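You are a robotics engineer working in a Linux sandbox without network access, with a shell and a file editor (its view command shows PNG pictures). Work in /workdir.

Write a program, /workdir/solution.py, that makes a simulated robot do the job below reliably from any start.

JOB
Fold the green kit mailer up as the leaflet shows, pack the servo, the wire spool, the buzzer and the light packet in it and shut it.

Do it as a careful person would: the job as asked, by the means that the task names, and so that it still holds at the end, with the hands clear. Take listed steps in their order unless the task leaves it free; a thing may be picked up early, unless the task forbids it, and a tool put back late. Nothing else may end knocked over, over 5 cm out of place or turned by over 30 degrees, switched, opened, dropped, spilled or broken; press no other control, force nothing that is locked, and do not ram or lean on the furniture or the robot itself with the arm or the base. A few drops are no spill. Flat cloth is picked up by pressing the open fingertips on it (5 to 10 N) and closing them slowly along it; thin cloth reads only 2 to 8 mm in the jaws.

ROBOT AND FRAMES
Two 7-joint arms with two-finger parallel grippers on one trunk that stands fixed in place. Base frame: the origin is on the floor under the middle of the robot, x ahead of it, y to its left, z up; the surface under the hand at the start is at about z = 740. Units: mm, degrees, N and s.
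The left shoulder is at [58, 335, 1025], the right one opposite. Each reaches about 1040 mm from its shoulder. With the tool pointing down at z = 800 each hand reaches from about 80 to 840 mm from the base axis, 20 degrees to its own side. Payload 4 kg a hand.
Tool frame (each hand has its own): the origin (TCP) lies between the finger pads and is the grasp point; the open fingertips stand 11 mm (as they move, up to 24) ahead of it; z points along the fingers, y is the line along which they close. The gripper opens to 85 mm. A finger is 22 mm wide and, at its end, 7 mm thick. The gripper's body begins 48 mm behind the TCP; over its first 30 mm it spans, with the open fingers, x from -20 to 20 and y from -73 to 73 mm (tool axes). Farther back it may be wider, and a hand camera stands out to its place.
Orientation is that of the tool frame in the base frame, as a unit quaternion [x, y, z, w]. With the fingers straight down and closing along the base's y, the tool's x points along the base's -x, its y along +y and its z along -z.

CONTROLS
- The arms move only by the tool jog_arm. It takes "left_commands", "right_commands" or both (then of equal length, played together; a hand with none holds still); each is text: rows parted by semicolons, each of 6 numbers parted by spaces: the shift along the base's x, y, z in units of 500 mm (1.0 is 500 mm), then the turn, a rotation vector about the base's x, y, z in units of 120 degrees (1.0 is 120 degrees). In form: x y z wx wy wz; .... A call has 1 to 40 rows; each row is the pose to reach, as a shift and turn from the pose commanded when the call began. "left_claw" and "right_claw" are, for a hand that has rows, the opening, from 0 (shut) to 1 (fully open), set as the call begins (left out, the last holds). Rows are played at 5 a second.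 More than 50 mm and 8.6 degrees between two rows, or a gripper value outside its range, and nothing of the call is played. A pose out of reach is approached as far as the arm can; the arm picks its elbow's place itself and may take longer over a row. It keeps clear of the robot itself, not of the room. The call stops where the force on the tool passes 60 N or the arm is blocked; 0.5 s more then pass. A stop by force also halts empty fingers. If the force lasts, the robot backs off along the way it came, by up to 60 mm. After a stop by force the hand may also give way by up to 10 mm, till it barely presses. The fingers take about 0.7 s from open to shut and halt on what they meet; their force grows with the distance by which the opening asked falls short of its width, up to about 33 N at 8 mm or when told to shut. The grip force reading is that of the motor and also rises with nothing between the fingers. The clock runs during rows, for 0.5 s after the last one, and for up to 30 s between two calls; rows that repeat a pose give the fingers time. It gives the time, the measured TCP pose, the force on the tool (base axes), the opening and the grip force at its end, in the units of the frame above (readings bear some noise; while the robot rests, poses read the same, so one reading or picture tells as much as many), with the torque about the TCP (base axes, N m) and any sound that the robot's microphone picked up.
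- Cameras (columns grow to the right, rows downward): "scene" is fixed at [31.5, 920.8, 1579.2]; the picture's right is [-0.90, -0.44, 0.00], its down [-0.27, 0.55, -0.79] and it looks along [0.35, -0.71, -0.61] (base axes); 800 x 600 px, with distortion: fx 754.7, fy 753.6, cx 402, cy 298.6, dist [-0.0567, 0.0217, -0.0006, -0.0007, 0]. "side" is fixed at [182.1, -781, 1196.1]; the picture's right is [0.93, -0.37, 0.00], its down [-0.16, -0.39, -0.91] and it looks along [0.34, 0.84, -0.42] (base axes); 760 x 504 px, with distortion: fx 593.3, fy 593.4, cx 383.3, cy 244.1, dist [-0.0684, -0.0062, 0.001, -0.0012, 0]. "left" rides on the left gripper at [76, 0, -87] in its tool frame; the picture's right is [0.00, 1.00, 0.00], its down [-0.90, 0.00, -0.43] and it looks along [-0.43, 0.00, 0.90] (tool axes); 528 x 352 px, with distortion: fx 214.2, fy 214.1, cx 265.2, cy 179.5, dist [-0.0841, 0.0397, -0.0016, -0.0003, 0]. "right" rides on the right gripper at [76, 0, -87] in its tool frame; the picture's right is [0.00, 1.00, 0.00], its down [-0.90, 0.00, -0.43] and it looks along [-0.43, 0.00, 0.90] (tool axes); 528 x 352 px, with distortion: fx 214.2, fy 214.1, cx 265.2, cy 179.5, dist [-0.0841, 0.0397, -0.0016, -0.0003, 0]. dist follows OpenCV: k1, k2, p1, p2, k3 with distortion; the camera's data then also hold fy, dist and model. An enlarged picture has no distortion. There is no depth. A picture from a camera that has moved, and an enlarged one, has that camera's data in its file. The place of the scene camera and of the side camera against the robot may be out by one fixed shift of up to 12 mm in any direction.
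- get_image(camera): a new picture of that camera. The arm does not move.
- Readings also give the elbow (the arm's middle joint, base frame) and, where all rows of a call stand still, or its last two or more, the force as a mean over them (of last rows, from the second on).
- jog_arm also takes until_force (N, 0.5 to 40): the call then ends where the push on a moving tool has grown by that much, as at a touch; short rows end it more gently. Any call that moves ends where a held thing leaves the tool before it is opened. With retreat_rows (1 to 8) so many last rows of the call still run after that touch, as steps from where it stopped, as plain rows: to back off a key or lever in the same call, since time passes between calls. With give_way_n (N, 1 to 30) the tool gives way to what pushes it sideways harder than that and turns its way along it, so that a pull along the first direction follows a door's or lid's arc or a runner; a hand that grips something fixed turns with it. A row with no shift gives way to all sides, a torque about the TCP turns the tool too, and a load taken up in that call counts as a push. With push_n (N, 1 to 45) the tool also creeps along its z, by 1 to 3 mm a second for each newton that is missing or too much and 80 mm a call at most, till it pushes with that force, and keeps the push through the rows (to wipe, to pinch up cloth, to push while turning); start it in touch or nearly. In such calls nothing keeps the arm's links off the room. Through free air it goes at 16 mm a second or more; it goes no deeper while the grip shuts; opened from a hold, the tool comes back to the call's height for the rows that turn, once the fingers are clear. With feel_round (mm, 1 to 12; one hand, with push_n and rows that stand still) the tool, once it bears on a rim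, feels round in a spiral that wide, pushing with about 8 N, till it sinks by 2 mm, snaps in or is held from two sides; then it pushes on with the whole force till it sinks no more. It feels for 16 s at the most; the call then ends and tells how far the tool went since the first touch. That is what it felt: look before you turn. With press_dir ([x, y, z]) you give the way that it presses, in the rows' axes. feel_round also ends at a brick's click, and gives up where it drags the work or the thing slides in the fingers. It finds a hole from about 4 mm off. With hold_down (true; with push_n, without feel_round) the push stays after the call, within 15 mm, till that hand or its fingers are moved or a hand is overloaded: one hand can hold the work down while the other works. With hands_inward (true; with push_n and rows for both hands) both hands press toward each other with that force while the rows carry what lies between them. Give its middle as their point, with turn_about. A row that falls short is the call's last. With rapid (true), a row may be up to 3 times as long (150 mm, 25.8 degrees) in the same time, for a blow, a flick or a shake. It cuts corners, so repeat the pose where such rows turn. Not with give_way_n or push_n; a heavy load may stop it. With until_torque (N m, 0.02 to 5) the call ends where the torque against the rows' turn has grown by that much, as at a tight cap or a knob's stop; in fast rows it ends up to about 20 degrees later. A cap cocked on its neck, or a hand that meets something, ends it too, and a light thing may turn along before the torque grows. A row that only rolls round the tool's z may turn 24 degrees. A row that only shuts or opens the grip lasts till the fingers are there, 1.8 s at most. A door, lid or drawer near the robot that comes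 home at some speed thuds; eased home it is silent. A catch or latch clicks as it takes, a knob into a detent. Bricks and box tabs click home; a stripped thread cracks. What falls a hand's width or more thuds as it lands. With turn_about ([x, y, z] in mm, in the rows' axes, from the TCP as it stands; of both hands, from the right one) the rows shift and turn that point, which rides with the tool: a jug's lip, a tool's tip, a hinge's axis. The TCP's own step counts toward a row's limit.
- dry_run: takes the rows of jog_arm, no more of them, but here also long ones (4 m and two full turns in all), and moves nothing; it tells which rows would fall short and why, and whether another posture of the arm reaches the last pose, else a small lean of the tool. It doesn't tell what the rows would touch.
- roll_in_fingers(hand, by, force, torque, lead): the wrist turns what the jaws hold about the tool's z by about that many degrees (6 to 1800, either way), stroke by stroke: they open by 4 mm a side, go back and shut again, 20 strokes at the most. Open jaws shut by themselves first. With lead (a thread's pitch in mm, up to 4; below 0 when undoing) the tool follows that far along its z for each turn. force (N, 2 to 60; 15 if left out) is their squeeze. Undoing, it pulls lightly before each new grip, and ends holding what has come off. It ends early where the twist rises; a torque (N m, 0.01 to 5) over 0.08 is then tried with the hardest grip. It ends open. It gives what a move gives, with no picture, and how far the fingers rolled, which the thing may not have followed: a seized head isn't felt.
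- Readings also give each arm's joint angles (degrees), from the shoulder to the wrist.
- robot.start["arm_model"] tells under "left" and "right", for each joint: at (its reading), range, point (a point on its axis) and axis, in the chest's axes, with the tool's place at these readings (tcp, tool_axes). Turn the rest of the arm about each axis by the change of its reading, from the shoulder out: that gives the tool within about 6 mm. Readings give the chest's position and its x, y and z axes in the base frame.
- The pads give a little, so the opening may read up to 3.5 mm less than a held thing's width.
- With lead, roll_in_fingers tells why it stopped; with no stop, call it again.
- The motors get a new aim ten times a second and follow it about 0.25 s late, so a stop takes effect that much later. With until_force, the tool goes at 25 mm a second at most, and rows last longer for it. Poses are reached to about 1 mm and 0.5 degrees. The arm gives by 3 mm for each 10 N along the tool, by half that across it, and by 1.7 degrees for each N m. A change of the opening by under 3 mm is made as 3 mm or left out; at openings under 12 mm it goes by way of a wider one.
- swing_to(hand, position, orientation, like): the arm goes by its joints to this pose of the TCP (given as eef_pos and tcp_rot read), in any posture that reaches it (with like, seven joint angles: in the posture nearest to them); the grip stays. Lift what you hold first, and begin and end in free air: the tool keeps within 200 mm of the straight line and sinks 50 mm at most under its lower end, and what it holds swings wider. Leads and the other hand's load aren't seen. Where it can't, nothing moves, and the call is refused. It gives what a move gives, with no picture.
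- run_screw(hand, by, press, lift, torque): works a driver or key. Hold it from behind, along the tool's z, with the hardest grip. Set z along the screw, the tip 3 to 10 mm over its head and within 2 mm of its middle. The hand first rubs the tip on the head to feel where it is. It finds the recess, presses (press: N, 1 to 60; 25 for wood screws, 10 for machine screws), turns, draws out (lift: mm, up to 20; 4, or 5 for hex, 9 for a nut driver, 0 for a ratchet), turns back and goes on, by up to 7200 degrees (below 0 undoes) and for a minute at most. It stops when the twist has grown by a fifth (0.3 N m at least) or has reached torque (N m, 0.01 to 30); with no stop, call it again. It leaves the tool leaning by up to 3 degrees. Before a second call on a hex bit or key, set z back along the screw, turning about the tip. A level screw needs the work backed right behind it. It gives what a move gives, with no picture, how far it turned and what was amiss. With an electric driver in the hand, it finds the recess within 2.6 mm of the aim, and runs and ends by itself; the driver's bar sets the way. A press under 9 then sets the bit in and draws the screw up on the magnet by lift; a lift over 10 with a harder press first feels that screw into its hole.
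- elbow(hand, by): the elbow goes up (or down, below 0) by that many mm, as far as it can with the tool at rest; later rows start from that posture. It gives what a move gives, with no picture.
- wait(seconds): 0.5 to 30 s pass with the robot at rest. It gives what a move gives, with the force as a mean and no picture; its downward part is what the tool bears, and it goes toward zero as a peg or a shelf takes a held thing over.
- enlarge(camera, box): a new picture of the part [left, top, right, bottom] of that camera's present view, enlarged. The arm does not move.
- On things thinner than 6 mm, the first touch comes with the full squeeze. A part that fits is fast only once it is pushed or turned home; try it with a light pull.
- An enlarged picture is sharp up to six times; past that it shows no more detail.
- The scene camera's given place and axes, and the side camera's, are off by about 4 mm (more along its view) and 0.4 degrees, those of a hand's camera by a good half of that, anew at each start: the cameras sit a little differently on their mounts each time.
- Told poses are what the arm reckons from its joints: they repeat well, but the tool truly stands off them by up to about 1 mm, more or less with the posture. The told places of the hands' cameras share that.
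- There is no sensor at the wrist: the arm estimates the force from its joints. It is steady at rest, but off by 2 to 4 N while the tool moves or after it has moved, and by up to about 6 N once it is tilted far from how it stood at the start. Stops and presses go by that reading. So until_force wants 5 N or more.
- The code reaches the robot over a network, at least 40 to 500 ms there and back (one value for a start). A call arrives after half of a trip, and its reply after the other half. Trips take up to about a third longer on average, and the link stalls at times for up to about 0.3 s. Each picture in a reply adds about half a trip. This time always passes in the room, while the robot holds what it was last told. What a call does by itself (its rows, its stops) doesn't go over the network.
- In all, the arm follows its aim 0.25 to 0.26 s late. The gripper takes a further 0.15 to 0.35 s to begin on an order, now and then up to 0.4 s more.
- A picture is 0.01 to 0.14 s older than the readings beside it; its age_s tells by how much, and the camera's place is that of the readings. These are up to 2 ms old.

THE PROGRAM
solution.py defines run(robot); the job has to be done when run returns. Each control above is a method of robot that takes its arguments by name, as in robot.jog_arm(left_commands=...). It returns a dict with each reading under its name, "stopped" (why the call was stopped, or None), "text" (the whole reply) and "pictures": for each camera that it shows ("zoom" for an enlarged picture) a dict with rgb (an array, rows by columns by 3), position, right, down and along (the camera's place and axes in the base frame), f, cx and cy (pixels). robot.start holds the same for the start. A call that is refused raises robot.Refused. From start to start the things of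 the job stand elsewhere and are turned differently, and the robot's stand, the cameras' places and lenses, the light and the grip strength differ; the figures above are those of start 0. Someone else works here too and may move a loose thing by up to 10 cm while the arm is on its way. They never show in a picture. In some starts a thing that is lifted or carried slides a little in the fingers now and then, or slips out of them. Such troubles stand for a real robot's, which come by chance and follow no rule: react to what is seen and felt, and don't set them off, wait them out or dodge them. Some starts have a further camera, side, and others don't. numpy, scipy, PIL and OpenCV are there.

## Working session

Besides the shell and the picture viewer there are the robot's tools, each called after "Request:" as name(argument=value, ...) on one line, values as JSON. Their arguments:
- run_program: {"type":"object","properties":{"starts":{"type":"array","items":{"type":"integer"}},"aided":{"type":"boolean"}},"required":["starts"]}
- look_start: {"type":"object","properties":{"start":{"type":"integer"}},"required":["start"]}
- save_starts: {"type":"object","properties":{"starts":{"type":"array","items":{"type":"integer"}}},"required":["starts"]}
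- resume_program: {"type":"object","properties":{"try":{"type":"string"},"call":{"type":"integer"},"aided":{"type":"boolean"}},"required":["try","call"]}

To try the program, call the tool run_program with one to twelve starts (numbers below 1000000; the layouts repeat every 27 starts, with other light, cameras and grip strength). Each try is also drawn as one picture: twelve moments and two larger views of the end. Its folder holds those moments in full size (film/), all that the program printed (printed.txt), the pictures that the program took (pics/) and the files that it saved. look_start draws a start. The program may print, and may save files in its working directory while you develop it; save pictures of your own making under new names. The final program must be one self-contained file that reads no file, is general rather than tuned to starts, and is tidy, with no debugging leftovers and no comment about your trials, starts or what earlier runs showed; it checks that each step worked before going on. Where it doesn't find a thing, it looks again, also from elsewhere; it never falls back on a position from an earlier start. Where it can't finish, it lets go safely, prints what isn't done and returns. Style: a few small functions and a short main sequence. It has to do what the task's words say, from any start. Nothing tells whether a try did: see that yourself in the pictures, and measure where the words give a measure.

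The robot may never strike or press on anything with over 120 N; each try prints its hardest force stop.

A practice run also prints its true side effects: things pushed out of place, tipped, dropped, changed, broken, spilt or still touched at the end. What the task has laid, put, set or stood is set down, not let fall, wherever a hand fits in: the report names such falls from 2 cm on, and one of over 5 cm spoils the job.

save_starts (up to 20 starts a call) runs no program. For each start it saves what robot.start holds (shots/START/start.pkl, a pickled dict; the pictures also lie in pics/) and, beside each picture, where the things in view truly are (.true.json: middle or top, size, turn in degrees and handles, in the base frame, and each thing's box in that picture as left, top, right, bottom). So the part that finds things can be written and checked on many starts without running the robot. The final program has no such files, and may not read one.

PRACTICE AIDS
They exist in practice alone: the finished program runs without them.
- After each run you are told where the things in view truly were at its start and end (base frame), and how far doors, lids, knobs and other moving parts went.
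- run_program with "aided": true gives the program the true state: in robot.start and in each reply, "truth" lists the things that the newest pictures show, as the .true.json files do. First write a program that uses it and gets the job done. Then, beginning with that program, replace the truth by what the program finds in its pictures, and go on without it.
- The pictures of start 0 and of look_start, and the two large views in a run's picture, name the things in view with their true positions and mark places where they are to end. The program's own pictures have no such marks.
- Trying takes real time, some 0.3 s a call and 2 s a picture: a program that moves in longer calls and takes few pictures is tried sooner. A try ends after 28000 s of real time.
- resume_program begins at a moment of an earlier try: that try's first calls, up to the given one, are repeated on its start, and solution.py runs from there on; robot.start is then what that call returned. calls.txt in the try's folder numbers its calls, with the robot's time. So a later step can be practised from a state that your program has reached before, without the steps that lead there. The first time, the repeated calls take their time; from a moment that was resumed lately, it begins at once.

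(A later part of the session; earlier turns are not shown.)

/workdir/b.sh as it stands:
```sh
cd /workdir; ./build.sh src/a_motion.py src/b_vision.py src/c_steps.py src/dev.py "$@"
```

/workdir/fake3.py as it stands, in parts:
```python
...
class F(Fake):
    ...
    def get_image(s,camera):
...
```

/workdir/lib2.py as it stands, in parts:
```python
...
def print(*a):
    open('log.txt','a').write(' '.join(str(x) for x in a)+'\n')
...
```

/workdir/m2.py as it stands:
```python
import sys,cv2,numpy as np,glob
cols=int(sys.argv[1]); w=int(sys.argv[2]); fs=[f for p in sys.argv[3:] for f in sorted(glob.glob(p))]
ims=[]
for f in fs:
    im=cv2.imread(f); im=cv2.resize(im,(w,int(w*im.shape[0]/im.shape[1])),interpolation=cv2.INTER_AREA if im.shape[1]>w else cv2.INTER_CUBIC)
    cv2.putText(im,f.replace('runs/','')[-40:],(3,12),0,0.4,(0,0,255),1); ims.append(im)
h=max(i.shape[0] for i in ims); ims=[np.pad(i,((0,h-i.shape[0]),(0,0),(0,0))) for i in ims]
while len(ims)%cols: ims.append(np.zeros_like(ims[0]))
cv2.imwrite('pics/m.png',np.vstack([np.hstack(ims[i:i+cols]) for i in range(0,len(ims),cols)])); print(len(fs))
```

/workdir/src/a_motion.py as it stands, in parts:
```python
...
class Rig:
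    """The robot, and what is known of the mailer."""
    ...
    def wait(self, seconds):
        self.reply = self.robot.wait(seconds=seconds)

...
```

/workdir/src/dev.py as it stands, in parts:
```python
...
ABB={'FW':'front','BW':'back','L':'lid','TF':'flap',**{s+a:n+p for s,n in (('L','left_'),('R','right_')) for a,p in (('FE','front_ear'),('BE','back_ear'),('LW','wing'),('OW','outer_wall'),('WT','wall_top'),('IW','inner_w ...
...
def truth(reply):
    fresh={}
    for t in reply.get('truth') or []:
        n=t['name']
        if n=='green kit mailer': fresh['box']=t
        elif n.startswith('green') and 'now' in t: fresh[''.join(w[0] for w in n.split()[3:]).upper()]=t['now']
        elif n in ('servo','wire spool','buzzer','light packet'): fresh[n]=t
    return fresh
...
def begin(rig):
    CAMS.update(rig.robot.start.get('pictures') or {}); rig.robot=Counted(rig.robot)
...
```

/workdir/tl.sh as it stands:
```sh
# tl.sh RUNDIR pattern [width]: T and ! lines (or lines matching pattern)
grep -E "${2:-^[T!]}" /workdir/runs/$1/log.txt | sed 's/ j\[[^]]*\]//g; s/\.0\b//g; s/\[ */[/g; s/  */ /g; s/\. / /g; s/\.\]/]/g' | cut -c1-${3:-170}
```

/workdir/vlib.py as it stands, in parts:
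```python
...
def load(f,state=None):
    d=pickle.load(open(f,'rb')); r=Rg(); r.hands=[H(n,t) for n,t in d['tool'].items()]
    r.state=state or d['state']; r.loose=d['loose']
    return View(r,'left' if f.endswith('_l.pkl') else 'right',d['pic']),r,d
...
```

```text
truly, parts that move: green kit mailer right lid wing turns from 90 (shut) to 0 (open) degrees: 0 at the start, 0 to 160.7 on the way, 92.9 at the end; green kit mailer right back ear turns from 90 (shut) to 0 (open) degrees: 0 at the start, -64.8 to 143.9 on the way, 89.5 at the end; green kit mailer right inner wall turns from 90 (shut) to 0 (open) degrees: 0 at the start, 0 to 109.5 on the way, 94.5 at the end; green kit mailer right wall top turns from 90 (shut) to 0 (open) degrees: 0 at the start, -0.3 to 88.4 on the way, 84.8 at the end; green kit mailer left inner wall turns from 90 (shut) to 0 (open) degrees: 0 at the start, 0 to 104.1 on the way, 85 at the end; green kit mailer right outer wall turns from 90 (shut) to 0 (open) degrees: -0 at the start, -0.1 to 90.4 on the way, 89.6 at the end; green kit mailer left front ear turns from 90 (shut) to 0 (open) degrees: -0 at the start, -54.2 to 144.3 on the way, 89.5 at the end; green kit mailer left wall top turns from 90 (shut) to 0 (open) degrees: 0 at the start, -0.5 to 98.4 on the way, 94.3 at the end
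Trouble: the fingers missed the wire spool
The mailer is folded, packed and shut.

start 12004: the program ran to its end; ended at 840 s after 350 calls; force stops 0; side effects: none; picture: runs/052_start12004/film.png
truly, at the start (base frame, mm): green kit mailer middle [320.0, 157.0, 741.0], turned -80.0 degrees; servo middle [471.0, 472.0, 749.0], turned 153.0 degrees; green kit mailer inside top [324.0, 158.0, 743.0], turned -80.0 degrees; wire spool middle [604.0, 334.0, 750.0], turned 78.0 degrees; buzzer middle [420.0, -128.0, 748.0], turned -170.0 degrees; light packet middle [279.0, -240.0, 749.0], turned -5.0 degrees; green kit mailer left lid wing middle [474.0, 296.0, 741.0], turned to 0.0 degrees (shut 90.0, open 0.0); green kit mailer left back ear middle [385.0, 290.0, 741.0], turned to 0.0 degrees (shut 90.0, open 0.0); green kit mailer tuck flap middle [574.0, 201.0, 741.0], turned to -0.0 degrees (shut 90.0, open 0.0); green kit mailer lid middle [492.0, 187.0, 741.0], turned to -0.0 degrees (shut 90.0, open 0.0); green kit mailer right inner wall middle [354.0, -39.0, 741.0], turned to 0.0 degrees (shut 90.0, open 0.0); green kit mailer right wall top middle [348.0, -5.0, 741.0], turned to 0.0 degrees (shut 90.0, open 0.0); green kit mailer right back ear middle [426.0, 54.0, 741.0], turned to 0.0 degrees (shut 90.0, open 0.0); green kit mailer back wall middle [407.0, 172.0, 741.0], turned to -0.0 degrees (shut 90.0, open 0.0); green kit mailer right outer wall middle [342.0, 29.0, 741.0], turned to -0.0 degrees (shut 90.0, open 0.0); green kit mailer left wall top middle [292.0, 320.0, 741.0], turned to 0.0 degrees (shut 90.0, open 0.0)
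truly, at the end (base frame, mm): green kit mailer middle [450.0, -8.0, 741.0], turned -90.0 degrees; servo middle [479.0, -43.0, 752.0], turned 93.0 degrees; green kit mailer inside top [454.0, -8.0, 743.0], turned -90.0 degrees; wire spool middle [476.0, 20.0, 753.0], turned 80.0 degrees; buzzer middle [426.0, 39.0, 751.0], turned -171.0 degrees; light packet middle [426.0, -31.0, 752.0], turned 90.0 degrees; green kit mailer right wall top middle [450.0, -104.0, 805.0], turned to 85.1 degrees (shut 90.0, open 0.0); green kit mailer left wall top middle [449.0, 87.0, 804.0], turned to 92.8 degrees (shut 90.0, open 0.0); green kit mailer right outer wall middle [451.0, -107.0, 773.0], turned to 89.6 degrees (shut 90.0, open 0.0); green kit mailer left outer wall middle [449.0, 90.0, 773.0], turned to 89.6 degrees (shut 90.0, open 0.0); green kit mailer right front ear middle [419.0, -104.0, 772.0], turned to 89.5 degrees (shut 90.0, open 0.0); green kit mailer right inner wall middle [450.0, -100.0, 774.0], turned to 94.3 degrees (shut 90.0, open 0.0); green kit mailer left front ear middle [417.0, 86.0, 772.0], turned to 89.5 degrees (shut 90.0, open 0.0); green kit mailer right lid wing middle [451.0, -94.0, 779.0], turned to 93.1 degrees (shut 90.0, open 0.0); green kit mailer left inner wall middle [449.0, 83.0, 773.0], turned to 86.6 degrees (shut 90.0, open 0.0); green kit mailer left lid wing middle [450.0, 78.0, 779.0], turned to 91.5 degrees (shut 90.0, open 0.0)
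truly, parts that move: green kit mailer left lid wing turns from 90 (shut) to 0 (open) degrees: 0 at the start, 0 to 159.1 on the way, 91.5 at the end; green kit mailer left back ear turns from 90 (shut) to 0 (open) degrees: 0 at the start, -68.3 to 143.6 on the way, 89.5 at the end; green kit mailer tuck flap turns from 90 (shut) to 0 (open) degrees: -0 at the start, -0.2 to 112.1 on the way, 88.4 at the end; green kit mailer lid turns from 90 (shut) to 0 (open) degrees: -0 at the start, -11.7 to 91.2 on the way, 91.2 at the end; green kit mailer right inner wall turns from 90 (shut) to 0 (open) degrees: 0 at the start, 0 to 111.3 on the way, 94.3 at the end; green kit mailer right wall top turns from 90 (shut) to 0 (open) degrees: 0 at the start, -0.3 to 89.6 on the way, 85.1 at the end; green kit mailer right back ear turns from 90 (shut) to 0 (open) degrees: 0 at the start, -68.3 to 145.3 on the way, 89.5 at the end; green kit mailer back wall turns from 90 (shut) to 0 (open) degrees: -0 at the start, -0 to 159.4 on the way, 91.1 at the end
The mailer is folded, packed and shut.
```

```bash
cd /workdir; d=runs/052_start5003; tail -135 $d/calls.txt | cut -c1-110 | head -75; ls $d/pics/*.png | tail -32 | xargs -n1 basename | tr '\n' ' '; ls $d/film
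```

```text
352 789.0 s jog_arm
353 790.6 s jog_arm
354 793.9 s jog_arm
355 798.9 s jog_arm
356 798.9 s get_image
357 804.8 s jog_arm
358 809.2 s jog_arm
359 811.1 s jog_arm
360 812.7 s jog_arm
361 814.0 s jog_arm
362 815.2 s jog_arm
363 816.3 s jog_arm
364 817.7 s jog_arm
365 819.5 s jog_arm
366 821.4 s jog_arm
367 832.0 s wait
368 833.5 s jog_arm
369 838.3 s jog_arm
370 839.8 s jog_arm
371 841.4 s jog_arm
372 846.9 s wait
373 847.0 s get_image
374 847.1 s get_image
375 848.2 s get_image
376 848.3 s get_image
377 851.1 s jog_arm
378 852.8 s jog_arm
379 852.9 s get_image
380 859.0 s jog_arm
381 865.1 s jog_arm
382 867.0 s jog_arm
383 868.5 s jog_arm
384 869.7 s jog_arm
385 870.9 s jog_arm
386 872.0 s jog_arm
387 873.9 s jog_arm
388 875.8 s jog_arm
389 886.4 s wait
390 888.1 s jog_arm
391 892.8 s jog_arm
392 894.4 s jog_arm
393 895.9 s jog_arm
394 901.5 s wait
395 901.5 s get_image
396 901.6 s get_image
397 902.6 s get_image
398 902.8 s get_image
399 905.6 s jog_arm
400 907.3 s jog_arm
401 907.4 s get_image
402 913.4 s jog_arm
403 919.7 s jog_arm
404 921.7 s jog_arm
405 923.2 s jog_arm
406 924.4 s jog_arm
407 925.5 s jog_arm
408 926.7 s jog_arm
409 928.4 s jog_arm
410 930.4 s jog_arm
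411 940.9 s wait
412 942.4 s jog_arm
413 947.2 s jog_arm
414 948.7 s jog_arm
415 950.3 s jog_arm
416 955.8 s wait
417 955.9 s get_image
418 956.0 s get_image
419 957.2 s get_image
420 957.4 s get_image
421 960.3 s jog_arm
422 962.0 s jog_arm
423 962.1 s get_image
424 967.7 s jog_arm
425 973.2 s jog_arm
426 975.2 s jog_arm
390_right.png 391_left.png 392_right.png 395_right.png 403_right.png 421_left.png 422_right.png 423_left.png 425_right.png 428_right.png 445_left.png 446_right.png 447_left.png 448_right.png 451_right.png 468_left.png 469_right.png 470_left.png 471_right.png 474_right.png 491_left.png 492_right.png 493_left.png 494_right.png 497_right.png 514_left.png 515_right.png 516_left.png 517_right.png 520_right.png 537_left.png 538_right.png 00_0s.png
01_57s.png
02_93s.png
03_122s.png
04_187s.png
05_263s.png
06_371s.png
07_521s.png
08_722s.png
09_848s.png
10_995s.png
11_1122s.png
```

View /workdir/runs/052_start5003/film.png

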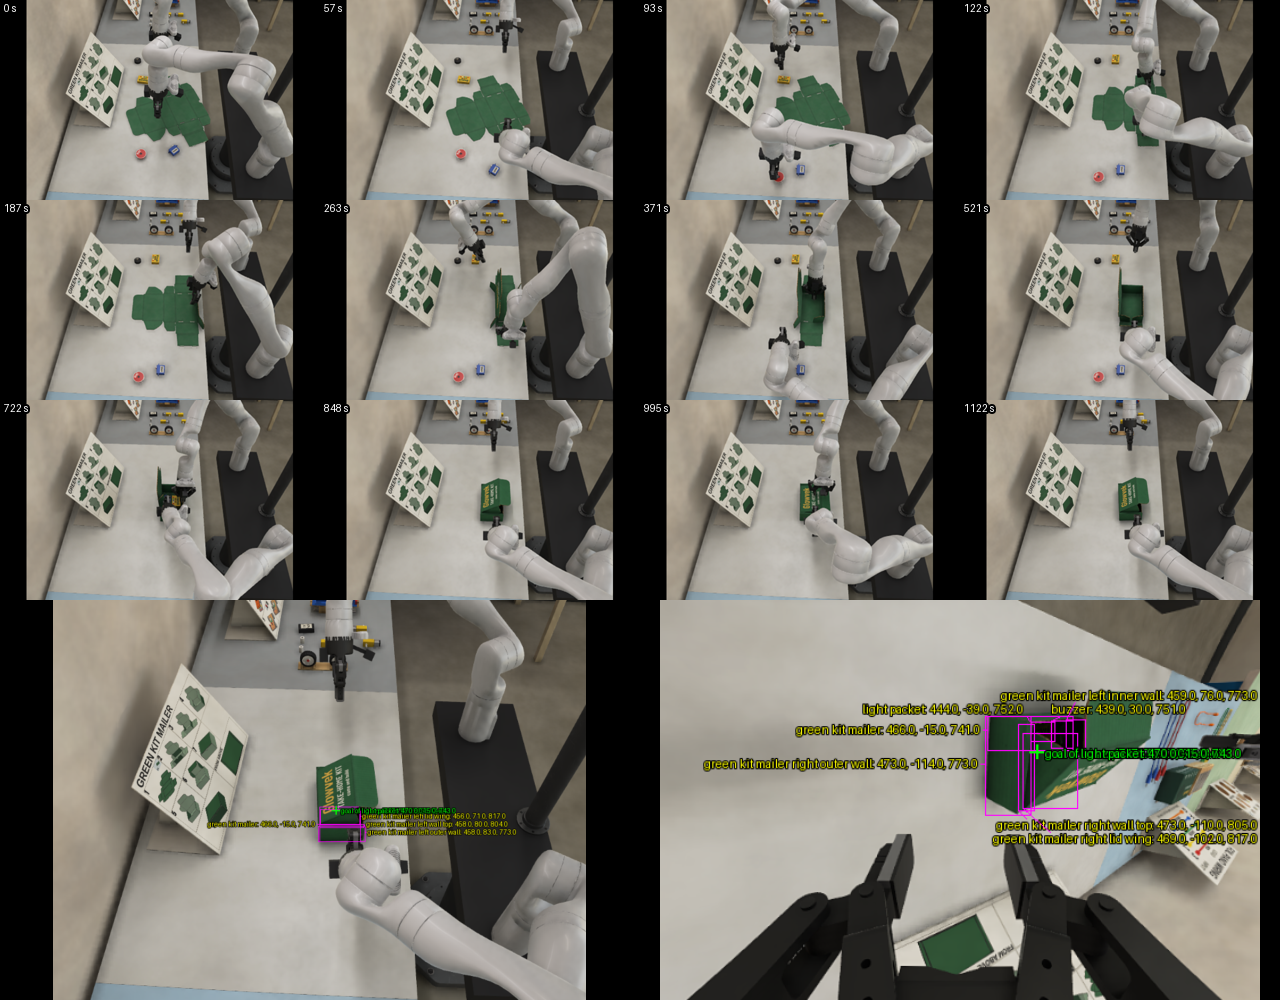

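```bash
cd /workdir && d=runs/052_start5003; sed -n 322,357p $d/calls.txt | tr '\n' ';'; python3 m2.py 3 440 $d/pics/{391_left,392_right,395_right,403_right,421_left,422_right,428_right,445_left,446_right}.png; ls $d/pics/*.png | sed -n '55,200p' | head -30| xargs -n1 basename | tr '\n' ' '
```

```text
322 728.2 s jog_arm;323 729.8 s jog_arm;324 734.1 s jog_arm;325 734.1 s get_image;326 734.3 s get_image;327 735.2 s get_image;328 735.4 s get_image;329 740.7 s jog_arm;330 742.4 s jog_arm;331 744.4 s jog_arm;332 745.3 s jog_arm;333 745.4 s get_image;334 748.2 s jog_arm;335 753.0 s jog_arm;336 757.5 s wait;337 761.0 s jog_arm;338 762.6 s jog_arm;339 764.5 s jog_arm;340 766.1 s jog_arm;341 770.4 s jog_arm;342 770.4 s get_image;343 770.6 s get_image;344 771.7 s get_image;345 771.8 s get_image;346 775.2 s jog_arm;347 776.9 s jog_arm;348 777.0 s get_image;349 782.5 s jog_arm;350 783.7 s jog_arm;351 785.8 s jog_arm;352 789.0 s jog_arm;353 790.6 s jog_arm;354 793.9 s jog_arm;355 798.9 s jog_arm;356 798.9 s get_image;357 804.8 s jog_arm;9
295_left.png 298_left.png 306_left.png 309_left.png 311_left.png 314_left.png 322_left.png 325_right.png 327_right.png 329_right.png 338_right.png 340_right.png 342_right.png 344_right.png 353_right.png 355_left.png 356_right.png 361_left.png 371_left.png 372_right.png 373_left.png 374_right.png 379_right.png 389_left.png 390_right.png 391_left.png 392_right.png 395_right.png 403_right.png 421_left.png 
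```

View /workdir/pics/m.png

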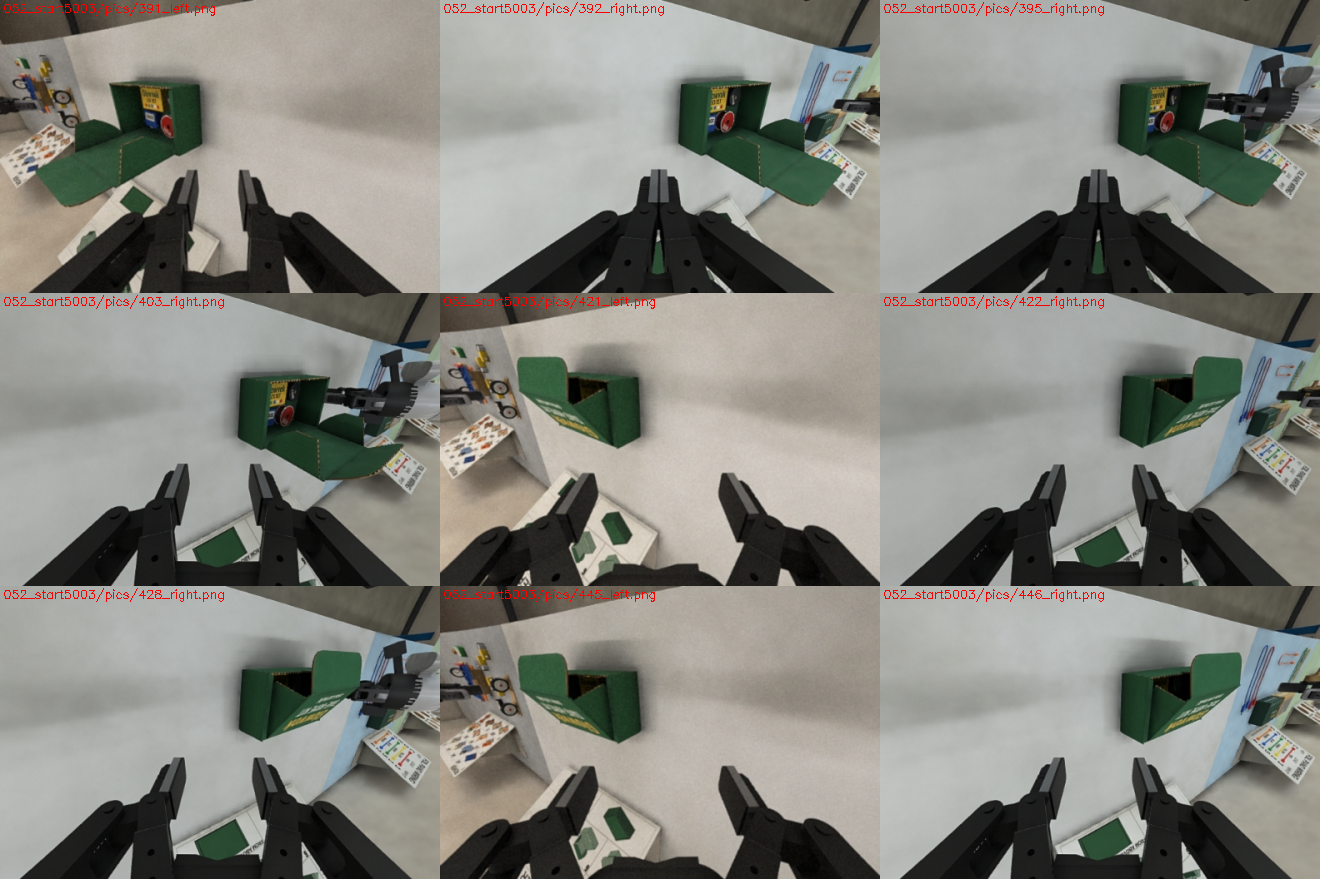

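```bash
cd /workdir && cat x_first.py; ls old; ./b.sh; for s in 29 42; do ./tl.sh 050_start$s '.' 150 | sed -n '/bend the tuck flap/,$p' | grep -E "^[TVS]|shut_lid" ; done
```

```text
def select(rig, steps): return steps[:7]
final_v1.py
src_aided
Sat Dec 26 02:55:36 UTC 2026
S 787 call 332 bend the tuck flap
V 787 s075 q0.81 (450.4 -5.1 0.3) err(0.4 0.9 0.3) L-3 TF-1 LLW96[91] RLW97[92]
V 794 s076 q0.77 (450.1 -6.3 0.4) err(0.1 -0.3 0.4) L-3 TF-0 LLW98[91] RLW97[92]
T 807 creased : box 451 -6 yaw 0; ser(30 -32 12); wir(28 29 13); buz(-22 46 11); lig(-24 -21 12); TF 76; LOW 90; LWT 93; LFE 90; LIW 86; LBE 90; L -11
V 818 s077 q0.81 (451 -7.1 0.5) err(-0 -1.1 0.5) L-3 TF39 LLW96[91] RLW96[92]
S 818 call 345 shut the lid
 824 shut_lid r 76.1 19.2 253 90 -0 15 F[0 -1 -1] e[-0.5 -0.8 -0.6] g50
 828 shut_lid r 9.1 19.8 158.7 90 -0 1 F[0 -1 6] e[-1.3 -0.2 0.9] g50
T 828 shutting : box 451 -7 yaw 0; ser(29 -33 12); wir(27 29 13); buz(-23 47 11); lig(-25 -21 12); TF 72; LOW 90; LWT 93; LFE 90; LIW 86; LBE 90; L 23
 830 shut_lid r -8.7 19.7 130.6 90 -0 -9 F[-4 -1 5] e[-2.5 -0.3 0.3] g50
T 830 shutting : box 451 -7 yaw 1; ser(29 -33 12); wir(27 29 13); buz(-23 47 11); lig(-25 -21 12); TF 95; LOW 90; LWT 93; LFE 90; LIW 86; L 39; LBE 90
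 832 shut_lid r -14.9 19.8 109.5 90 -0 -14 F[-4 -2 4] e[-3.4 -0.2 0.3] g50
T 832 shutting : box 451 -7 yaw 1; ser(29 -33 12); wir(27 29 13); buz(-23 47 11); lig(-25 -21 12); TF 107; LOW 90; LWT 93; LFE 90; LIW 86; L 50; LLW 9
 833 shut_lid r -16.6 19.9 96.9 90 -0 -15 F[-4 -1 2] e[-3.4 -0.1 -0.4] g51
T 833 shutting : box 452 -7 yaw 1; ser(29 -33 12); wir(27 29 13); buz(-23 47 11); lig(-25 -21 12); TF 112; LOW 90; L 57; LWT 93; LFE 90; LIW 86; LLW 9
 834 shut_lid r -19.3 20.4 86.2 90 -0 -16 F[-3 -2 1] e[-2.9 0.4 -0.8] g50
T 834 shutting : box 452 -7 yaw 1; ser(29 -33 12); wir(27 29 13); buz(-23 46 11); lig(-24 -21 12); TF 111; L 62; LOW 90; LWT 93; LFE 90; LIW 86; LLW 9
 836 shut_lid r -21.6 20.2 79.9 90 -0 -16 F[-2 0 4] e[-1.5 0.2 1.5] g52
T 836 shutting : box 452 -7 yaw 1; ser(30 -33 12); wir(28 29 13); buz(-23 46 11); lig(-24 -21 12); TF 109; L 65; LOW 90; LWT 93; LFE 90; LIW 86; LLW 9
 838 shut_lid r -43.4 20.3 79.4 90 -0 -1 F[3 1 3] e[1.1 0.3 0.9] g50
T 838 entered : box 451 -7 yaw 0; ser(28 -34 12); wir(27 28 13); buz(-23 46 11); lig(-25 -22 12); LOW 90; TF 101; LWT 93; LFE 90; LIW 86; LLW 92; L 75
 840 shut_lid r -51.9 20.3 58.2 90 -0 -1 F[0 0 11] e[1.4 0.3 3.3] g51
T 840 pressed : box 451 -7 yaw 0; ser(28 -34 12); wir(27 28 13); buz(-23 46 11); lig(-25 -22 12); LOW 90; LWT 93; LFE 90; LIW 86; FW 89; LLW 91; TF 88
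 853 shut_lid r -53.3 19.7 177.6 90 -0 0 F[-1 1 -2] e[-0 -0 -0.6] g50
V 866 s081 q0.86 (450 -6.7 0.3) err(-1 0.3 0.3) L92 TF88 LLW96 RLW96[92]
S 759 call 322 bend the tuck flap
V 759 s068 q0.88 (448.7 -3.5 0.8) err(0.7 0.5 -0.2) L-3 TF-0 LLW91 RLW94
V 766 s069 q0.86 (448.5 -5.2 0.8) err(0.5 -1.2 -0.2) L-3 TF-0 LLW93 RLW93
T 779 creased : box 449 -5 yaw 1; ser(26 -31 12); wir(27 30 13); buz(-22 47 11); lig(-23 -21 12); TF 77; LOW 90; LWT 93; LFE 90; LIW 87; LBE 90; L -12
V 789 s070 q0.91 (449.8 -5.7 1) err(0.8 -0.7 -0) L-3 TF37 LLW94[90] RLW93
S 789 call 335 shut the lid
 795 shut_lid r 75.6 19.4 253.4 90 0 15 F[-1 -1 0] e[-1.3 -0.6 -0.5] g50
! 799 shut_lid r 8.7 19.5 160.4 90 0 1 F[-1 0 4] e[-1.6 -0.5 2.6] g50
T 799 shutting : box 449 -5 yaw 1; ser(25 -31 11); wir(26 31 12); buz(-24 47 10); lig(-25 -20 11); TF 70; LOW 90; LWT 93; LFE 90; LIW 87; LBE 90; L 23
 801 shut_lid r -8.4 19.5 132.4 90 0 -10 F[-2 -2 5] e[-2.6 -0.5 2.1] g50
T 801 shutting : box 449 -5 yaw 1; ser(25 -31 11); wir(26 31 12); buz(-24 47 10); lig(-25 -20 11); TF 94; LOW 90; LWT 93; LFE 90; LIW 87; L 38; LBE 90
 803 shut_lid r -15.1 19.7 110.7 90 0 -14 F[-3 -1 5] e[-3.6 -0.3 1.5] g50
T 803 shutting : box 449 -5 yaw 1; ser(25 -31 11); wir(26 31 12); buz(-24 47 10); lig(-25 -20 11); TF 108; LOW 90; LWT 93; LFE 90; LIW 87; L 50; LLW 9
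 804 shut_lid r -16.6 19.6 98.4 90 0 -15 F[-4 -1 5] e[-3.6 -0.4 1.1] g51
T 804 shutting : box 450 -5 yaw 1; ser(25 -31 11); wir(26 31 12); buz(-24 47 10); lig(-25 -20 11); TF 114; LOW 90; L 57; LWT 93; LFE 90; LIW 87; LLW 9
 806 shut_lid r -19.6 19.8 87.5 90 0 -16 F[-3 -3 3] e[-3.4 -0.2 0.5] g50
T 806 shutting : box 450 -5 yaw 1; ser(25 -31 11); wir(27 31 12); buz(-24 47 10); lig(-25 -20 11); TF 112; L 60; LOW 90; LWT 93; LFE 90; LIW 87; LLW 9
 807 shut_lid r -21 19.8 81.6 90 0 -16 F[-1 0 6] e[-1.4 -0.2 3.2] g52
T 807 shutting : box 450 -5 yaw 1; ser(25 -31 11); wir(27 31 12); buz(-24 47 10); lig(-25 -20 11); TF 110; L 63; LOW 90; LWT 93; LFE 90; LIW 87; LLW 9
! 809 shut_lid r -33.4 20.7 82.5 90 0 -7 F[2 -3 0] e[0 0 0] g50 stopped in row 4 (right hand): the held thing left the tool; the commanded pose is now
 810 shut_lid r -42.8 19.2 80.5 90 0 -0 F[4 -1 3] e[1.7 -0.8 1.9] g50 l -13.8 124.3 30.3 -0 32 -0 F[-2 1 20] e[1.9 -1.7 9.8] g86
T 810 entered : box 449 -6 yaw 1; ser(24 -32 11); wir(26 30 12); buz(-24 47 10); lig(-26 -21 11); LOW 90; TF 102; LWT 93; LFE 90; LIW 87; LLW 91; L 74
 812 shut_lid r -52.6 19.1 58.8 90 -0 -0 F[1 1 10] e[0.7 -0.9 3.9] g51
T 812 pressed : box 449 -6 yaw 0; ser(24 -32 11); wir(26 30 12); buz(-24 47 10); lig(-26 -21 11); LOW 90; LWT 94; LFE 90; LIW 87; LLW 90; FW 89; TF 88
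 824 shut_lid r -53.6 18.6 178.9 90 0 0 F[0 -1 0] e[0.1 -0.4 0.1] g50
V 838 s074 q0.95 (448.9 -3.8 0.3) err(-0.1 0.2 0.3) L92 TF88 LLW94[90] RLW93
```

Request:
run_program(starts=[5003], aided=true)

```text
start 5003: the program ran to its end; ended at 846 s after 385 calls; force stops 0; side effects: none; picture: runs/053_start5003/film.png
truly, at the start (base frame, mm): green kit mailer middle [405.0, -1.0, 741.0], turned -67.0 degrees; servo middle [439.0, 254.0, 749.0], turned -139.0 degrees; green kit mailer inside top [409.0, 1.0, 743.0], turned -67.0 degrees; wire spool middle [591.0, 285.0, 750.0], turned -120.0 degrees; buzzer middle [670.0, -338.0, 748.0], turned -159.0 degrees; light packet middle [618.0, -181.0, 749.0], turned -6.0 degrees; green kit mailer right inner wall middle [483.0, -184.0, 741.0], turned to 0.0 degrees (shut 90.0, open 0.0); green kit mailer left lid wing middle [523.0, 169.0, 741.0], turned to 0.0 degrees (shut 90.0, open 0.0); green kit mailer right wall top middle [470.0, -152.0, 741.0], turned to 0.0 degrees (shut 90.0, open 0.0); green kit mailer right outer wall middle [456.0, -120.0, 741.0], turned to -0.0 degrees (shut 90.0, open 0.0); green kit mailer right back ear middle [532.0, -77.0, 741.0], turned to 0.0 degrees (shut 90.0, open 0.0); green kit mailer left back ear middle [438.0, 144.0, 741.0], turned to 0.0 degrees (shut 90.0, open 0.0); green kit mailer lid middle [566.0, 68.0, 741.0], turned to -0.0 degrees (shut 90.0, open 0.0); green kit mailer right front ear middle [372.0, -145.0, 741.0], turned to -0.0 degrees (shut 90.0, open 0.0); green kit mailer right lid wing middle [609.0, -34.0, 741.0], turned to 0.0 degrees (shut 90.0, open 0.0); green kit mailer back wall middle [486.0, 34.0, 741.0], turned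 to -0.0 degrees (shut 90.0, open 0.0)
truly, at the end (base frame, mm): green kit mailer middle [452.0, -11.0, 741.0], turned -90.0 degrees; servo middle [481.0, -46.0, 752.0], turned 90.0 degrees; green kit mailer inside top [456.0, -11.0, 743.0], turned -90.0 degrees; wire spool middle [480.0, 16.0, 753.0], turned -119.0 degrees; buzzer middle [428.0, 36.0, 751.0], turned -157.0 degrees; light packet middle [428.0, -33.0, 752.0], turned 89.0 degrees; green kit mailer right wall top middle [453.0, -106.0, 805.0], turned to 84.2 degrees (shut 90.0, open 0.0); green kit mailer left wall top middle [451.0, 84.0, 804.0], turned to 93.1 degrees (shut 90.0, open 0.0); green kit mailer left outer wall middle [451.0, 88.0, 773.0], turned to 89.6 degrees (shut 90.0, open 0.0); green kit mailer right outer wall middle [453.0, -109.0, 773.0], turned to 89.6 degrees (shut 90.0, open 0.0); green kit mailer left front ear middle [420.0, 84.0, 772.0], turned to 89.5 degrees (shut 90.0, open 0.0); green kit mailer right inner wall middle [453.0, -102.0, 774.0], turned to 95.1 degrees (shut 90.0, open 0.0); green kit mailer right front ear middle [421.0, -106.0, 772.0], turned to 89.5 degrees (shut 90.0, open 0.0); green kit mailer left inner wall middle [451.0, 81.0, 773.0], turned to 86.2 degrees (shut 90.0, open 0.0); green kit mailer left lid wing middle [452.0, 76.0, 779.0], turned to 91.3 degrees (shut 90.0, open 0.0); green kit mailer right lid wing middle [454.0, -97.0, 779.0], turned to 90.9 degrees (shut 90.0, open 0.0)
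truly, parts that move: green kit mailer right inner wall turns from 90 (shut) to 0 (open) degrees: 0 at the start, 0 to 110.7 on the way, 95.1 at the end; green kit mailer left lid wing turns from 90 (shut) to 0 (open) degrees: 0 at the start, 0 to 157.2 on the way, 91.3 at the end; green kit mailer right wall top turns from 90 (shut) to 0 (open) degrees: 0 at the start, -0.2 to 84.6 on the way, 84.2 at the end; green kit mailer right outer wall turns from 90 (shut) to 0 (open) degrees: -0 at the start, -0.1 to 90.4 on the way, 89.6 at the end; green kit mailer right back ear turns from 90 (shut) to 0 (open) degrees: 0 at the start, -71.5 to 143.7 on the way, 89.5 at the end; green kit mailer left back ear turns from 90 (shut) to 0 (open) degrees: 0 at the start, -71.5 to 143.7 on the way, 89.5 at the end; green kit mailer lid turns from 90 (shut) to 0 (open) degrees: -0 at the start, -12.6 to 91.2 on the way, 91.2 at the end; green kit mailer right front ear turns from 90 (shut) to 0 (open) degrees: -0 at the start, -49.9 to 143.1 on the way, 89.5 at the end
The mailer is folded, packed and shut.
```

```bash
cd /workdir && ./tl.sh 053_start5003 '.' 150 | sed -n '/bend the tuck flap/,$p' | grep -E "^[TVS]|shut_lid" | sed -E 's/ser\(.*lig\([^)]*\);//'; ls runs/053_start5003/*.ck | tail -3; cat > x_peek.py <<'E'
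def run(robot):
    rig=Rig(robot); begin(rig)
    print(robot.start['text'][:900])
    r=robot.wait(seconds=0.5); rig.reply=r
    for cam in 'left','right','scene':
        r=robot.get_image(camera=cam); cv2.imwrite('p_%s.png'%cam,r['pictures'][cam]['rgb'][:,:,::-1])
        f=truth(r); print(cam,{k:(v if k in ABB else (np.round(v['centre'],1).tolist(),v['yaw'],v['tilt'])) for k,v in f.items() if k in ABB or k=='box'})
E
./b.sh x_peek.py
```

```text
S 769 call 352 bend the tuck flap
V 769 s075 q0.87 (452.2 -9.1 0.9) err(0.2 -0.1 -0.1) L-3 TF-0 LLW96[91] RLW96[91]
V 776 s076 q0.90 (452.1 -9.9 1) err(0.1 -0.9 -0) L-3 TF-0 LLW96[91] RLW95[91]
T 788 creased : box 453 -9 yaw 1;  TF 77; LOW 90; LWT 93; LFE 90; LIW 87; LBE 90; L -12
V 798 s077 q0.95 (453.4 -10.9 1.2) err(0.4 -1.9 0.2) L-3 TF38 LLW95[91] RLW95[91]
S 798 call 365 shut the lid
 804 shut_lid r 77 20.2 253.5 90 0 15 F[-1 0 0] e[-0.3 0.2 -0.3] g50
 808 shut_lid r 9.5 20.1 159.6 90 0 1 F[0 -1 3] e[-0.8 0.1 1.8] g50
T 808 shutting : box 453 -10 yaw 1;  TF 71; LOW 90; LWT 93; LFE 90; LIW 86; LBE 90; L 2
 810 shut_lid r -7.9 20.1 131.8 90 0 -10 F[-2 1 4] e[-1.3 0.1 1.5] g51
T 810 shutting : box 453 -10 yaw 1;  TF 94; LOW 90; LWT 93; LFE 90; LIW 86; L 39; LBE 9
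 811 shut_lid r -15 20.3 110.5 90 0 -14 F[-4 0 3] e[-2.3 0.3 1.3] g51
T 811 shutting : box 454 -10 yaw 1;  TF 106; LOW 90; LWT 93; LFE 90; LIW 86; L 51; LLW 
 813 shut_lid r -17.1 20.3 97.9 90 0 -16 F[-6 1 2] e[-2.8 0.3 0.6] g51
T 813 shutting : box 454 -10 yaw 1;  TF 111; LOW 90; LWT 93; LFE 90; L 58; LIW 86; LLW 
 814 shut_lid r -19.6 20.3 87.3 90 0 -16 F[-5 0 2] e[-2.7 0.3 0.3] g51
T 814 shutting : box 454 -10 yaw 1;  TF 111; LOW 90; L 64; LWT 93; LFE 90; LIW 86; LLW 
 815 shut_lid r -22.6 20.5 78.7 90 0 -16 F[-5 0 1] e[-2.3 0.5 0.3] g51
T 815 shutting : box 454 -10 yaw 1;  TF 107; LOW 90; L 69; LWT 93; LFE 90; LIW 86; LLW 
 817 shut_lid r -41.7 20.8 80.6 90 -0 -1 F[3 2 2] e[2.8 0.8 2.1] g51
T 817 entered : box 453 -11 yaw 1;  LOW 90; LWT 93; TF 102; LFE 90; LIW 86; LLW 95; L 7
 819 shut_lid r -51.9 20.7 58.6 90 -0 -1 F[-1 2 9] e[1.4 0.7 3.7] g51
T 819 pressed : box 452 -11 yaw 0;  LOW 90; LWT 93; LFE 90; LIW 86; LLW 91; FW 89; TF 8
 831 shut_lid r -53.2 21.6 178.9 90 -0 -0 F[-1 2 -2] e[0 0.8 0.3] g50
V 845 s081 q0.93 (451.5 -11.5 0.3) err(-0.5 -0.5 0.3) L92 TF88 LLW95[91] RLW95[91]
runs/053_start5003/c335.ck
runs/053_start5003/c352.ck
runs/053_start5003/c365.ck
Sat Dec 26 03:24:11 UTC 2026
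```

Request:
resume_program(try="052_start5003", call=363, aided=true)

```text
start 5003: the program ran to its end; ended at 818 s after 4 calls; force stops 0; side effects: kit mailer lid is still touched; kit mailer flap is still touched; kit mailer left roll is still touched; kit mailer left dust is still touched; picture: runs/054_start5003/film.png
truly, at the start (base frame, mm): green kit mailer middle [405.0, -1.0, 741.0], turned -67.0 degrees; servo middle [439.0, 254.0, 749.0], turned -139.0 degrees; green kit mailer inside top [409.0, 1.0, 743.0], turned -67.0 degrees; wire spool middle [591.0, 285.0, 750.0], turned -120.0 degrees; buzzer middle [670.0, -338.0, 748.0], turned -159.0 degrees; light packet middle [618.0, -181.0, 749.0], turned -6.0 degrees; green kit mailer right inner wall middle [483.0, -184.0, 741.0], turned to 0.0 degrees (shut 90.0, open 0.0); green kit mailer left lid wing middle [523.0, 169.0, 741.0], turned to 0.0 degrees (shut 90.0, open 0.0); green kit mailer right wall top middle [470.0, -152.0, 741.0], turned to 0.0 degrees (shut 90.0, open 0.0); green kit mailer right outer wall middle [456.0, -120.0, 741.0], turned to -0.0 degrees (shut 90.0, open 0.0); green kit mailer right back ear middle [532.0, -77.0, 741.0], turned to 0.0 degrees (shut 90.0, open 0.0); green kit mailer left back ear middle [438.0, 144.0, 741.0], turned to 0.0 degrees (shut 90.0, open 0.0); green kit mailer lid middle [566.0, 68.0, 741.0], turned to -0.0 degrees (shut 90.0, open 0.0); green kit mailer right front ear middle [372.0, -145.0, 741.0], turned to -0.0 degrees (shut 90.0, open 0.0); green kit mailer right lid wing middle [609.0, -34.0, 741.0], turned to 0.0 degrees (shut 90.0, open 0.0); green kit mailer back wall middle [486.0, 34.0, 741.0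], turned to -0.0 degrees (shut 90.0, open 0.0)
truly, at the end (base frame, mm): green kit mailer middle [458.0, -10.0, 741.0], turned -87.0 degrees; servo middle [486.0, -45.0, 752.0], turned -90.0 degrees; green kit mailer inside top [462.0, -10.0, 743.0], turned -87.0 degrees; wire spool middle [485.0, 18.0, 753.0], turned -117.0 degrees; buzzer middle [432.0, 36.0, 751.0], turned -154.0 degrees; light packet middle [436.0, -33.0, 752.0], turned 93.0 degrees; green kit mailer tuck flap middle [413.0, -13.0, 832.0], turned to 102.3 degrees (shut 90.0, open 0.0); green kit mailer left outer wall middle [453.0, 88.0, 773.0], turned to 90.4 degrees (shut 90.0, open 0.0); green kit mailer left wall top middle [453.0, 84.0, 804.0], turned to 92.6 degrees (shut 90.0, open 0.0); green kit mailer lid middle [469.0, -10.0, 832.0], turned to 61.9 degrees (shut 90.0, open 0.0); green kit mailer left front ear middle [422.0, 83.0, 772.0], turned to 90.0 degrees (shut 90.0, open 0.0); green kit mailer left inner wall middle [454.0, 81.0, 773.0], turned to 86.8 degrees (shut 90.0, open 0.0); green kit mailer left lid wing middle [452.0, 76.0, 811.0], turned to 91.0 degrees (shut 90.0, open 0.0); green kit mailer left back ear middle [485.0, 86.0, 772.0], turned to 90.1 degrees (shut 90.0, open 0.0); green kit mailer front wall middle [402.0, -13.0, 773.0], turned to 90.0 degrees (shut 90.0, open 0.0); green kit mailer right lid wing middle [462.0, -97.0, 811.0], turned to 90.6 degrees (shut 90.0, open 0.0)
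truly, parts that move: green kit mailer right inner wall turns from 90 (shut) to 0 (open) degrees: 0 at the start, 0 to 110 on the way, 93.7 at the end; green kit mailer left lid wing turns from 90 (shut) to 0 (open) degrees: 0 at the start, 0 to 156.8 on the way, 91 at the end; green kit mailer right wall top turns from 90 (shut) to 0 (open) degrees: 0 at the start, -0.4 to 88.8 on the way, 85.5 at the end; green kit mailer right outer wall turns from 90 (shut) to 0 (open) degrees: -0 at the start, -0.1 to 90.4 on the way, 89.6 at the end; green kit mailer right back ear turns from 90 (shut) to 0 (open) degrees: 0 at the start, -71.1 to 142.3 on the way, 89.5 at the end; green kit mailer left back ear turns from 90 (shut) to 0 (open) degrees: 0 at the start, -71.1 to 145.5 on the way, 90.1 at the end; green kit mailer lid turns from 90 (shut) to 0 (open) degrees: -0 at the start, -13.4 to 61.9 on the way, 61.9 at the end; green kit mailer right front ear turns from 90 (shut) to 0 (open) degrees: -0 at the start, -55.8 to 144.6 on the way, 89.5 at the end
time_s: 816.3
left_eef_pos: [437.7, 125.7, 790.7]
left_tcp_rot: [-0.011, 0.961, -0.276, 0.008]
left_force: [3.6, 3.3, 18.9]
left_torque: [-0.94, 0.66, -0.2]
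left_finger_gap: 85.8
left_grip_force: 2.7
left_joint angles: [-31.7, 58.5, -58.8, 119.3, 47.5, 20.7, 127.3]
left_elbow: [357.9, 523.9, 1248.9]
right_eef_pos: [429.0, -29.5, 849.6]
right_tcp_rot: [0.688, 0.71, 0.107, 0.102]
right_force: [-4.2, -3.2, 17.4]
right_torque: [-0.03, -0.27, 0.01]
right_finger_gap: 52.5
right_grip_force: 6.6
right_joint angles: [22.0, 35.3, -35.6, 110.2, 54.2, 41.1, -1.1]
right_elbow: [284.9, -246.1, 1370.1]
right joints allow a turn about the tool's z of: [280.0, -190.0]
chest position: [-0.5, -0.1, 1024.7]
chest axes: [[1.0, 0.0, 0.0006], [0.0, 1.0, 0.0], [-0.0006, 0.0, 1.0]]
left {'box': ([458.0, -10.0, 741.0], -87.0, 0), 'TF': 102.3, 'LOW': 90.4, 'LWT': 92.6, 'L': 61.9, 'LFE': 90.0, 'LIW': 86.8, 'LLW': 91.0, 'LBE': 90.1, 'FW': 90.0, 'RLW': 90.6}
right {'box': ([458.0, -10.0, 741.0], -87.0, 0), 'TF': 102.3, 'LOW': 90.4, 'LWT': 92.6, 'L': 61.9, 'LFE': 90.0, 'LIW': 86.8, 'LLW': 91.0, 'LBE': 90.1, 'FW': 90.0, 'RLW': 90.6}
scene {'box': ([458.0, -10.0, 741.0], -87.0, 0), 'TF': 102.3, 'LOW': 90.4, 'LWT': 92.6, 'L': 61.9, 'LFE': 90.0, 'LIW': 86.8, 'LLW': 91.0, 'LBE': 90.1, 'FW': 90.0, 'RLW': 90.6}
```

```bash
cd /workdir && sed -n 365,377p runs/053_start5003/calls.txt | tr '\n' ';'; echo; for d in runs/049_* runs/050_*; do grep -E " shut_lid r " $d/log.txt | sed -n '5,7p' | sed -E 's/.* r ([-0-9.]+) [-0-9.]+ ([0-9.]+).* F(\[[^]]*\]) e(\[[^]]*\]) g.*/\1 \3/; s/  */ /g' | tr '\n' '|'; grep -E "^T.*shutting" $d/log.txt | sed -n '1p;5p;6p' | sed -E 's/.*box ([0-9]+) .* yaw ([-0-9]+).*TF ([0-9]+).*/ \1 y\2 TF\3/' | tr '\n' ';'; echo; done; cat > x_res.py <<'E'
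def restore(rig, ck, holder=None):
    c=pickle.load(open(ck,'rb'))
    rig.state,rig.loose,rig.place=c['state'],c['loose'],c['place']
    for h,k in zip(rig.hands,c['clicks']): h.clicks=k
    for p,(a,b) in zip(rig.parts,c['parts']): p.place,p.yaw=a,b
    if holder:
        rig.holder=rig.left; rig.left.aim=(rig.left.aim[0]+np.array([-1.9,1.7,-9.8]),Rotation.from_quat(c['hands'][0][1]))
E
python3 - <<'P'
import pickle,numpy as np
c=pickle.load(open('/workdir/runs/053_start5003/c365.ck','rb')); print(c['hands'][0],c['place'])
P
```

```text
365 797.7 s get_image;366 803.5 s jog_arm;367 807.9 s jog_arm;368 809.8 s jog_arm;369 811.4 s jog_arm;370 812.7 s jog_arm;371 813.9 s jog_arm;372 815.0 s jog_arm;373 815.1 s enlarge;374 816.9 s jog_arm;375 818.8 s jog_arm;376 818.9 s enlarge;377 829.5 s wait;
-16.2 [-2 1 4]|-19.1 [-2 1 4]|-23.0 [-2 2 4]| 455 y2 TF70; 455 y2 TF112; 456 y2 TF106;
-17.0 [-3 2 4]|-19.3 [-4 3 3]|-23.0 [-2 2 3]| 455 y0 TF71; 456 y0 TF112; 456 y0 TF106;


-16.6 [-6 0 3]|-19.1 [-4 -1 2]|-21.7 [-3 1 2]| 453 y2 TF75; 454 y2 TF112; 454 y2 TF109;

-16.8 [-5 0 6]|-18.7 [-3 0 4]|-21.8 [-2 -1 7]| 451 y1 TF72; 451 y1 TF114; 451 y1 TF111;
-15.9 [-2 -2 2]|-18.2 [-1 -1 4]|-22.5 [ 0 -1 4]| 452 y-1 TF74; 453 y-1 TF113; 453 y-1 TF109;
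-16.6 [-4 -1 2]|-19.3 [-3 -2 1]|-21.6 [-2 0 4]| 451 y0 TF72; 452 y1 TF111; 452 y1 TF109;
-16.6 [-3 1 5]|-19.2 [-2 0 4]|-21.3 [-1 2 6]| 450 y1 TF71; 451 y1 TF111; 451 y1 TF109;
-17.0 [-2 1 5]|-19.2 [-1 -1 5]|-21.1 [0 1 7]| 452 y1 TF72; 453 y1 TF112; 453 y1 TF110;
-16.9 [-3 0 3]|-18.5 [-1 1 3]|-22.5 [-1 0 6]| 450 y0 TF74; 450 y0 TF113; 451 y0 TF109;
-16.8 [-3 0 4]|-19.7 [-3 0 4]|-22.3 [-4 0 4]| 449 y1 TF70; 450 y1 TF109; 450 y1 TF107;
-16.5 [-5 2 6]|-19.6 [-3 1 5]|-22.0 [-4 3 8]| 453 y1 TF72; 454 y1 TF111; 454 y1 TF108;
-17.3 [-3 2 5]|-19.2 [-3 0 4]|-22.3 [-2 1 3]| 450 y0 TF72; 451 y0 TF112; 451 y0 TF108;
-16.9 [-5 3 11]|-19.1 [-3 0 5]|-22.2 [-1 0 5]| 458 y1 TF62; 461 y2 TF104; 461 y2 TF101;
-17.0 [-4 1 5]|-19.4 [-5 1 3]|-22.4 [-5 1 3]| 454 y1 TF73; 455 y1 TF112; 455 y1 TF108;
-16.6 [-4 -1 5]|-19.6 [-3 -3 3]|-21.0 [-1 0 6]| 449 y1 TF70; 450 y1 TF112; 450 y1 TF110;
-17.3 [-4 2 5]|-19.9 [-5 1 5]|-22.6 [-2 0 5]| 455 y1 TF69; 456 y1 TF108; 456 y1 TF104;
-17.0 [-1 2 4]|-19.6 [-2 2 3]|-21.9 [0 0 5]| 453 y0 TF74; 454 y1 TF113; 454 y1 TF111;
(array([435.01251409, 126.35035847, 781.27627944]), array([-0.00784329,  0.96589398, -0.25881051,  0.0021016 ]), np.float64(0.0)) [453.39612161 -10.90746567   1.19863194]
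```

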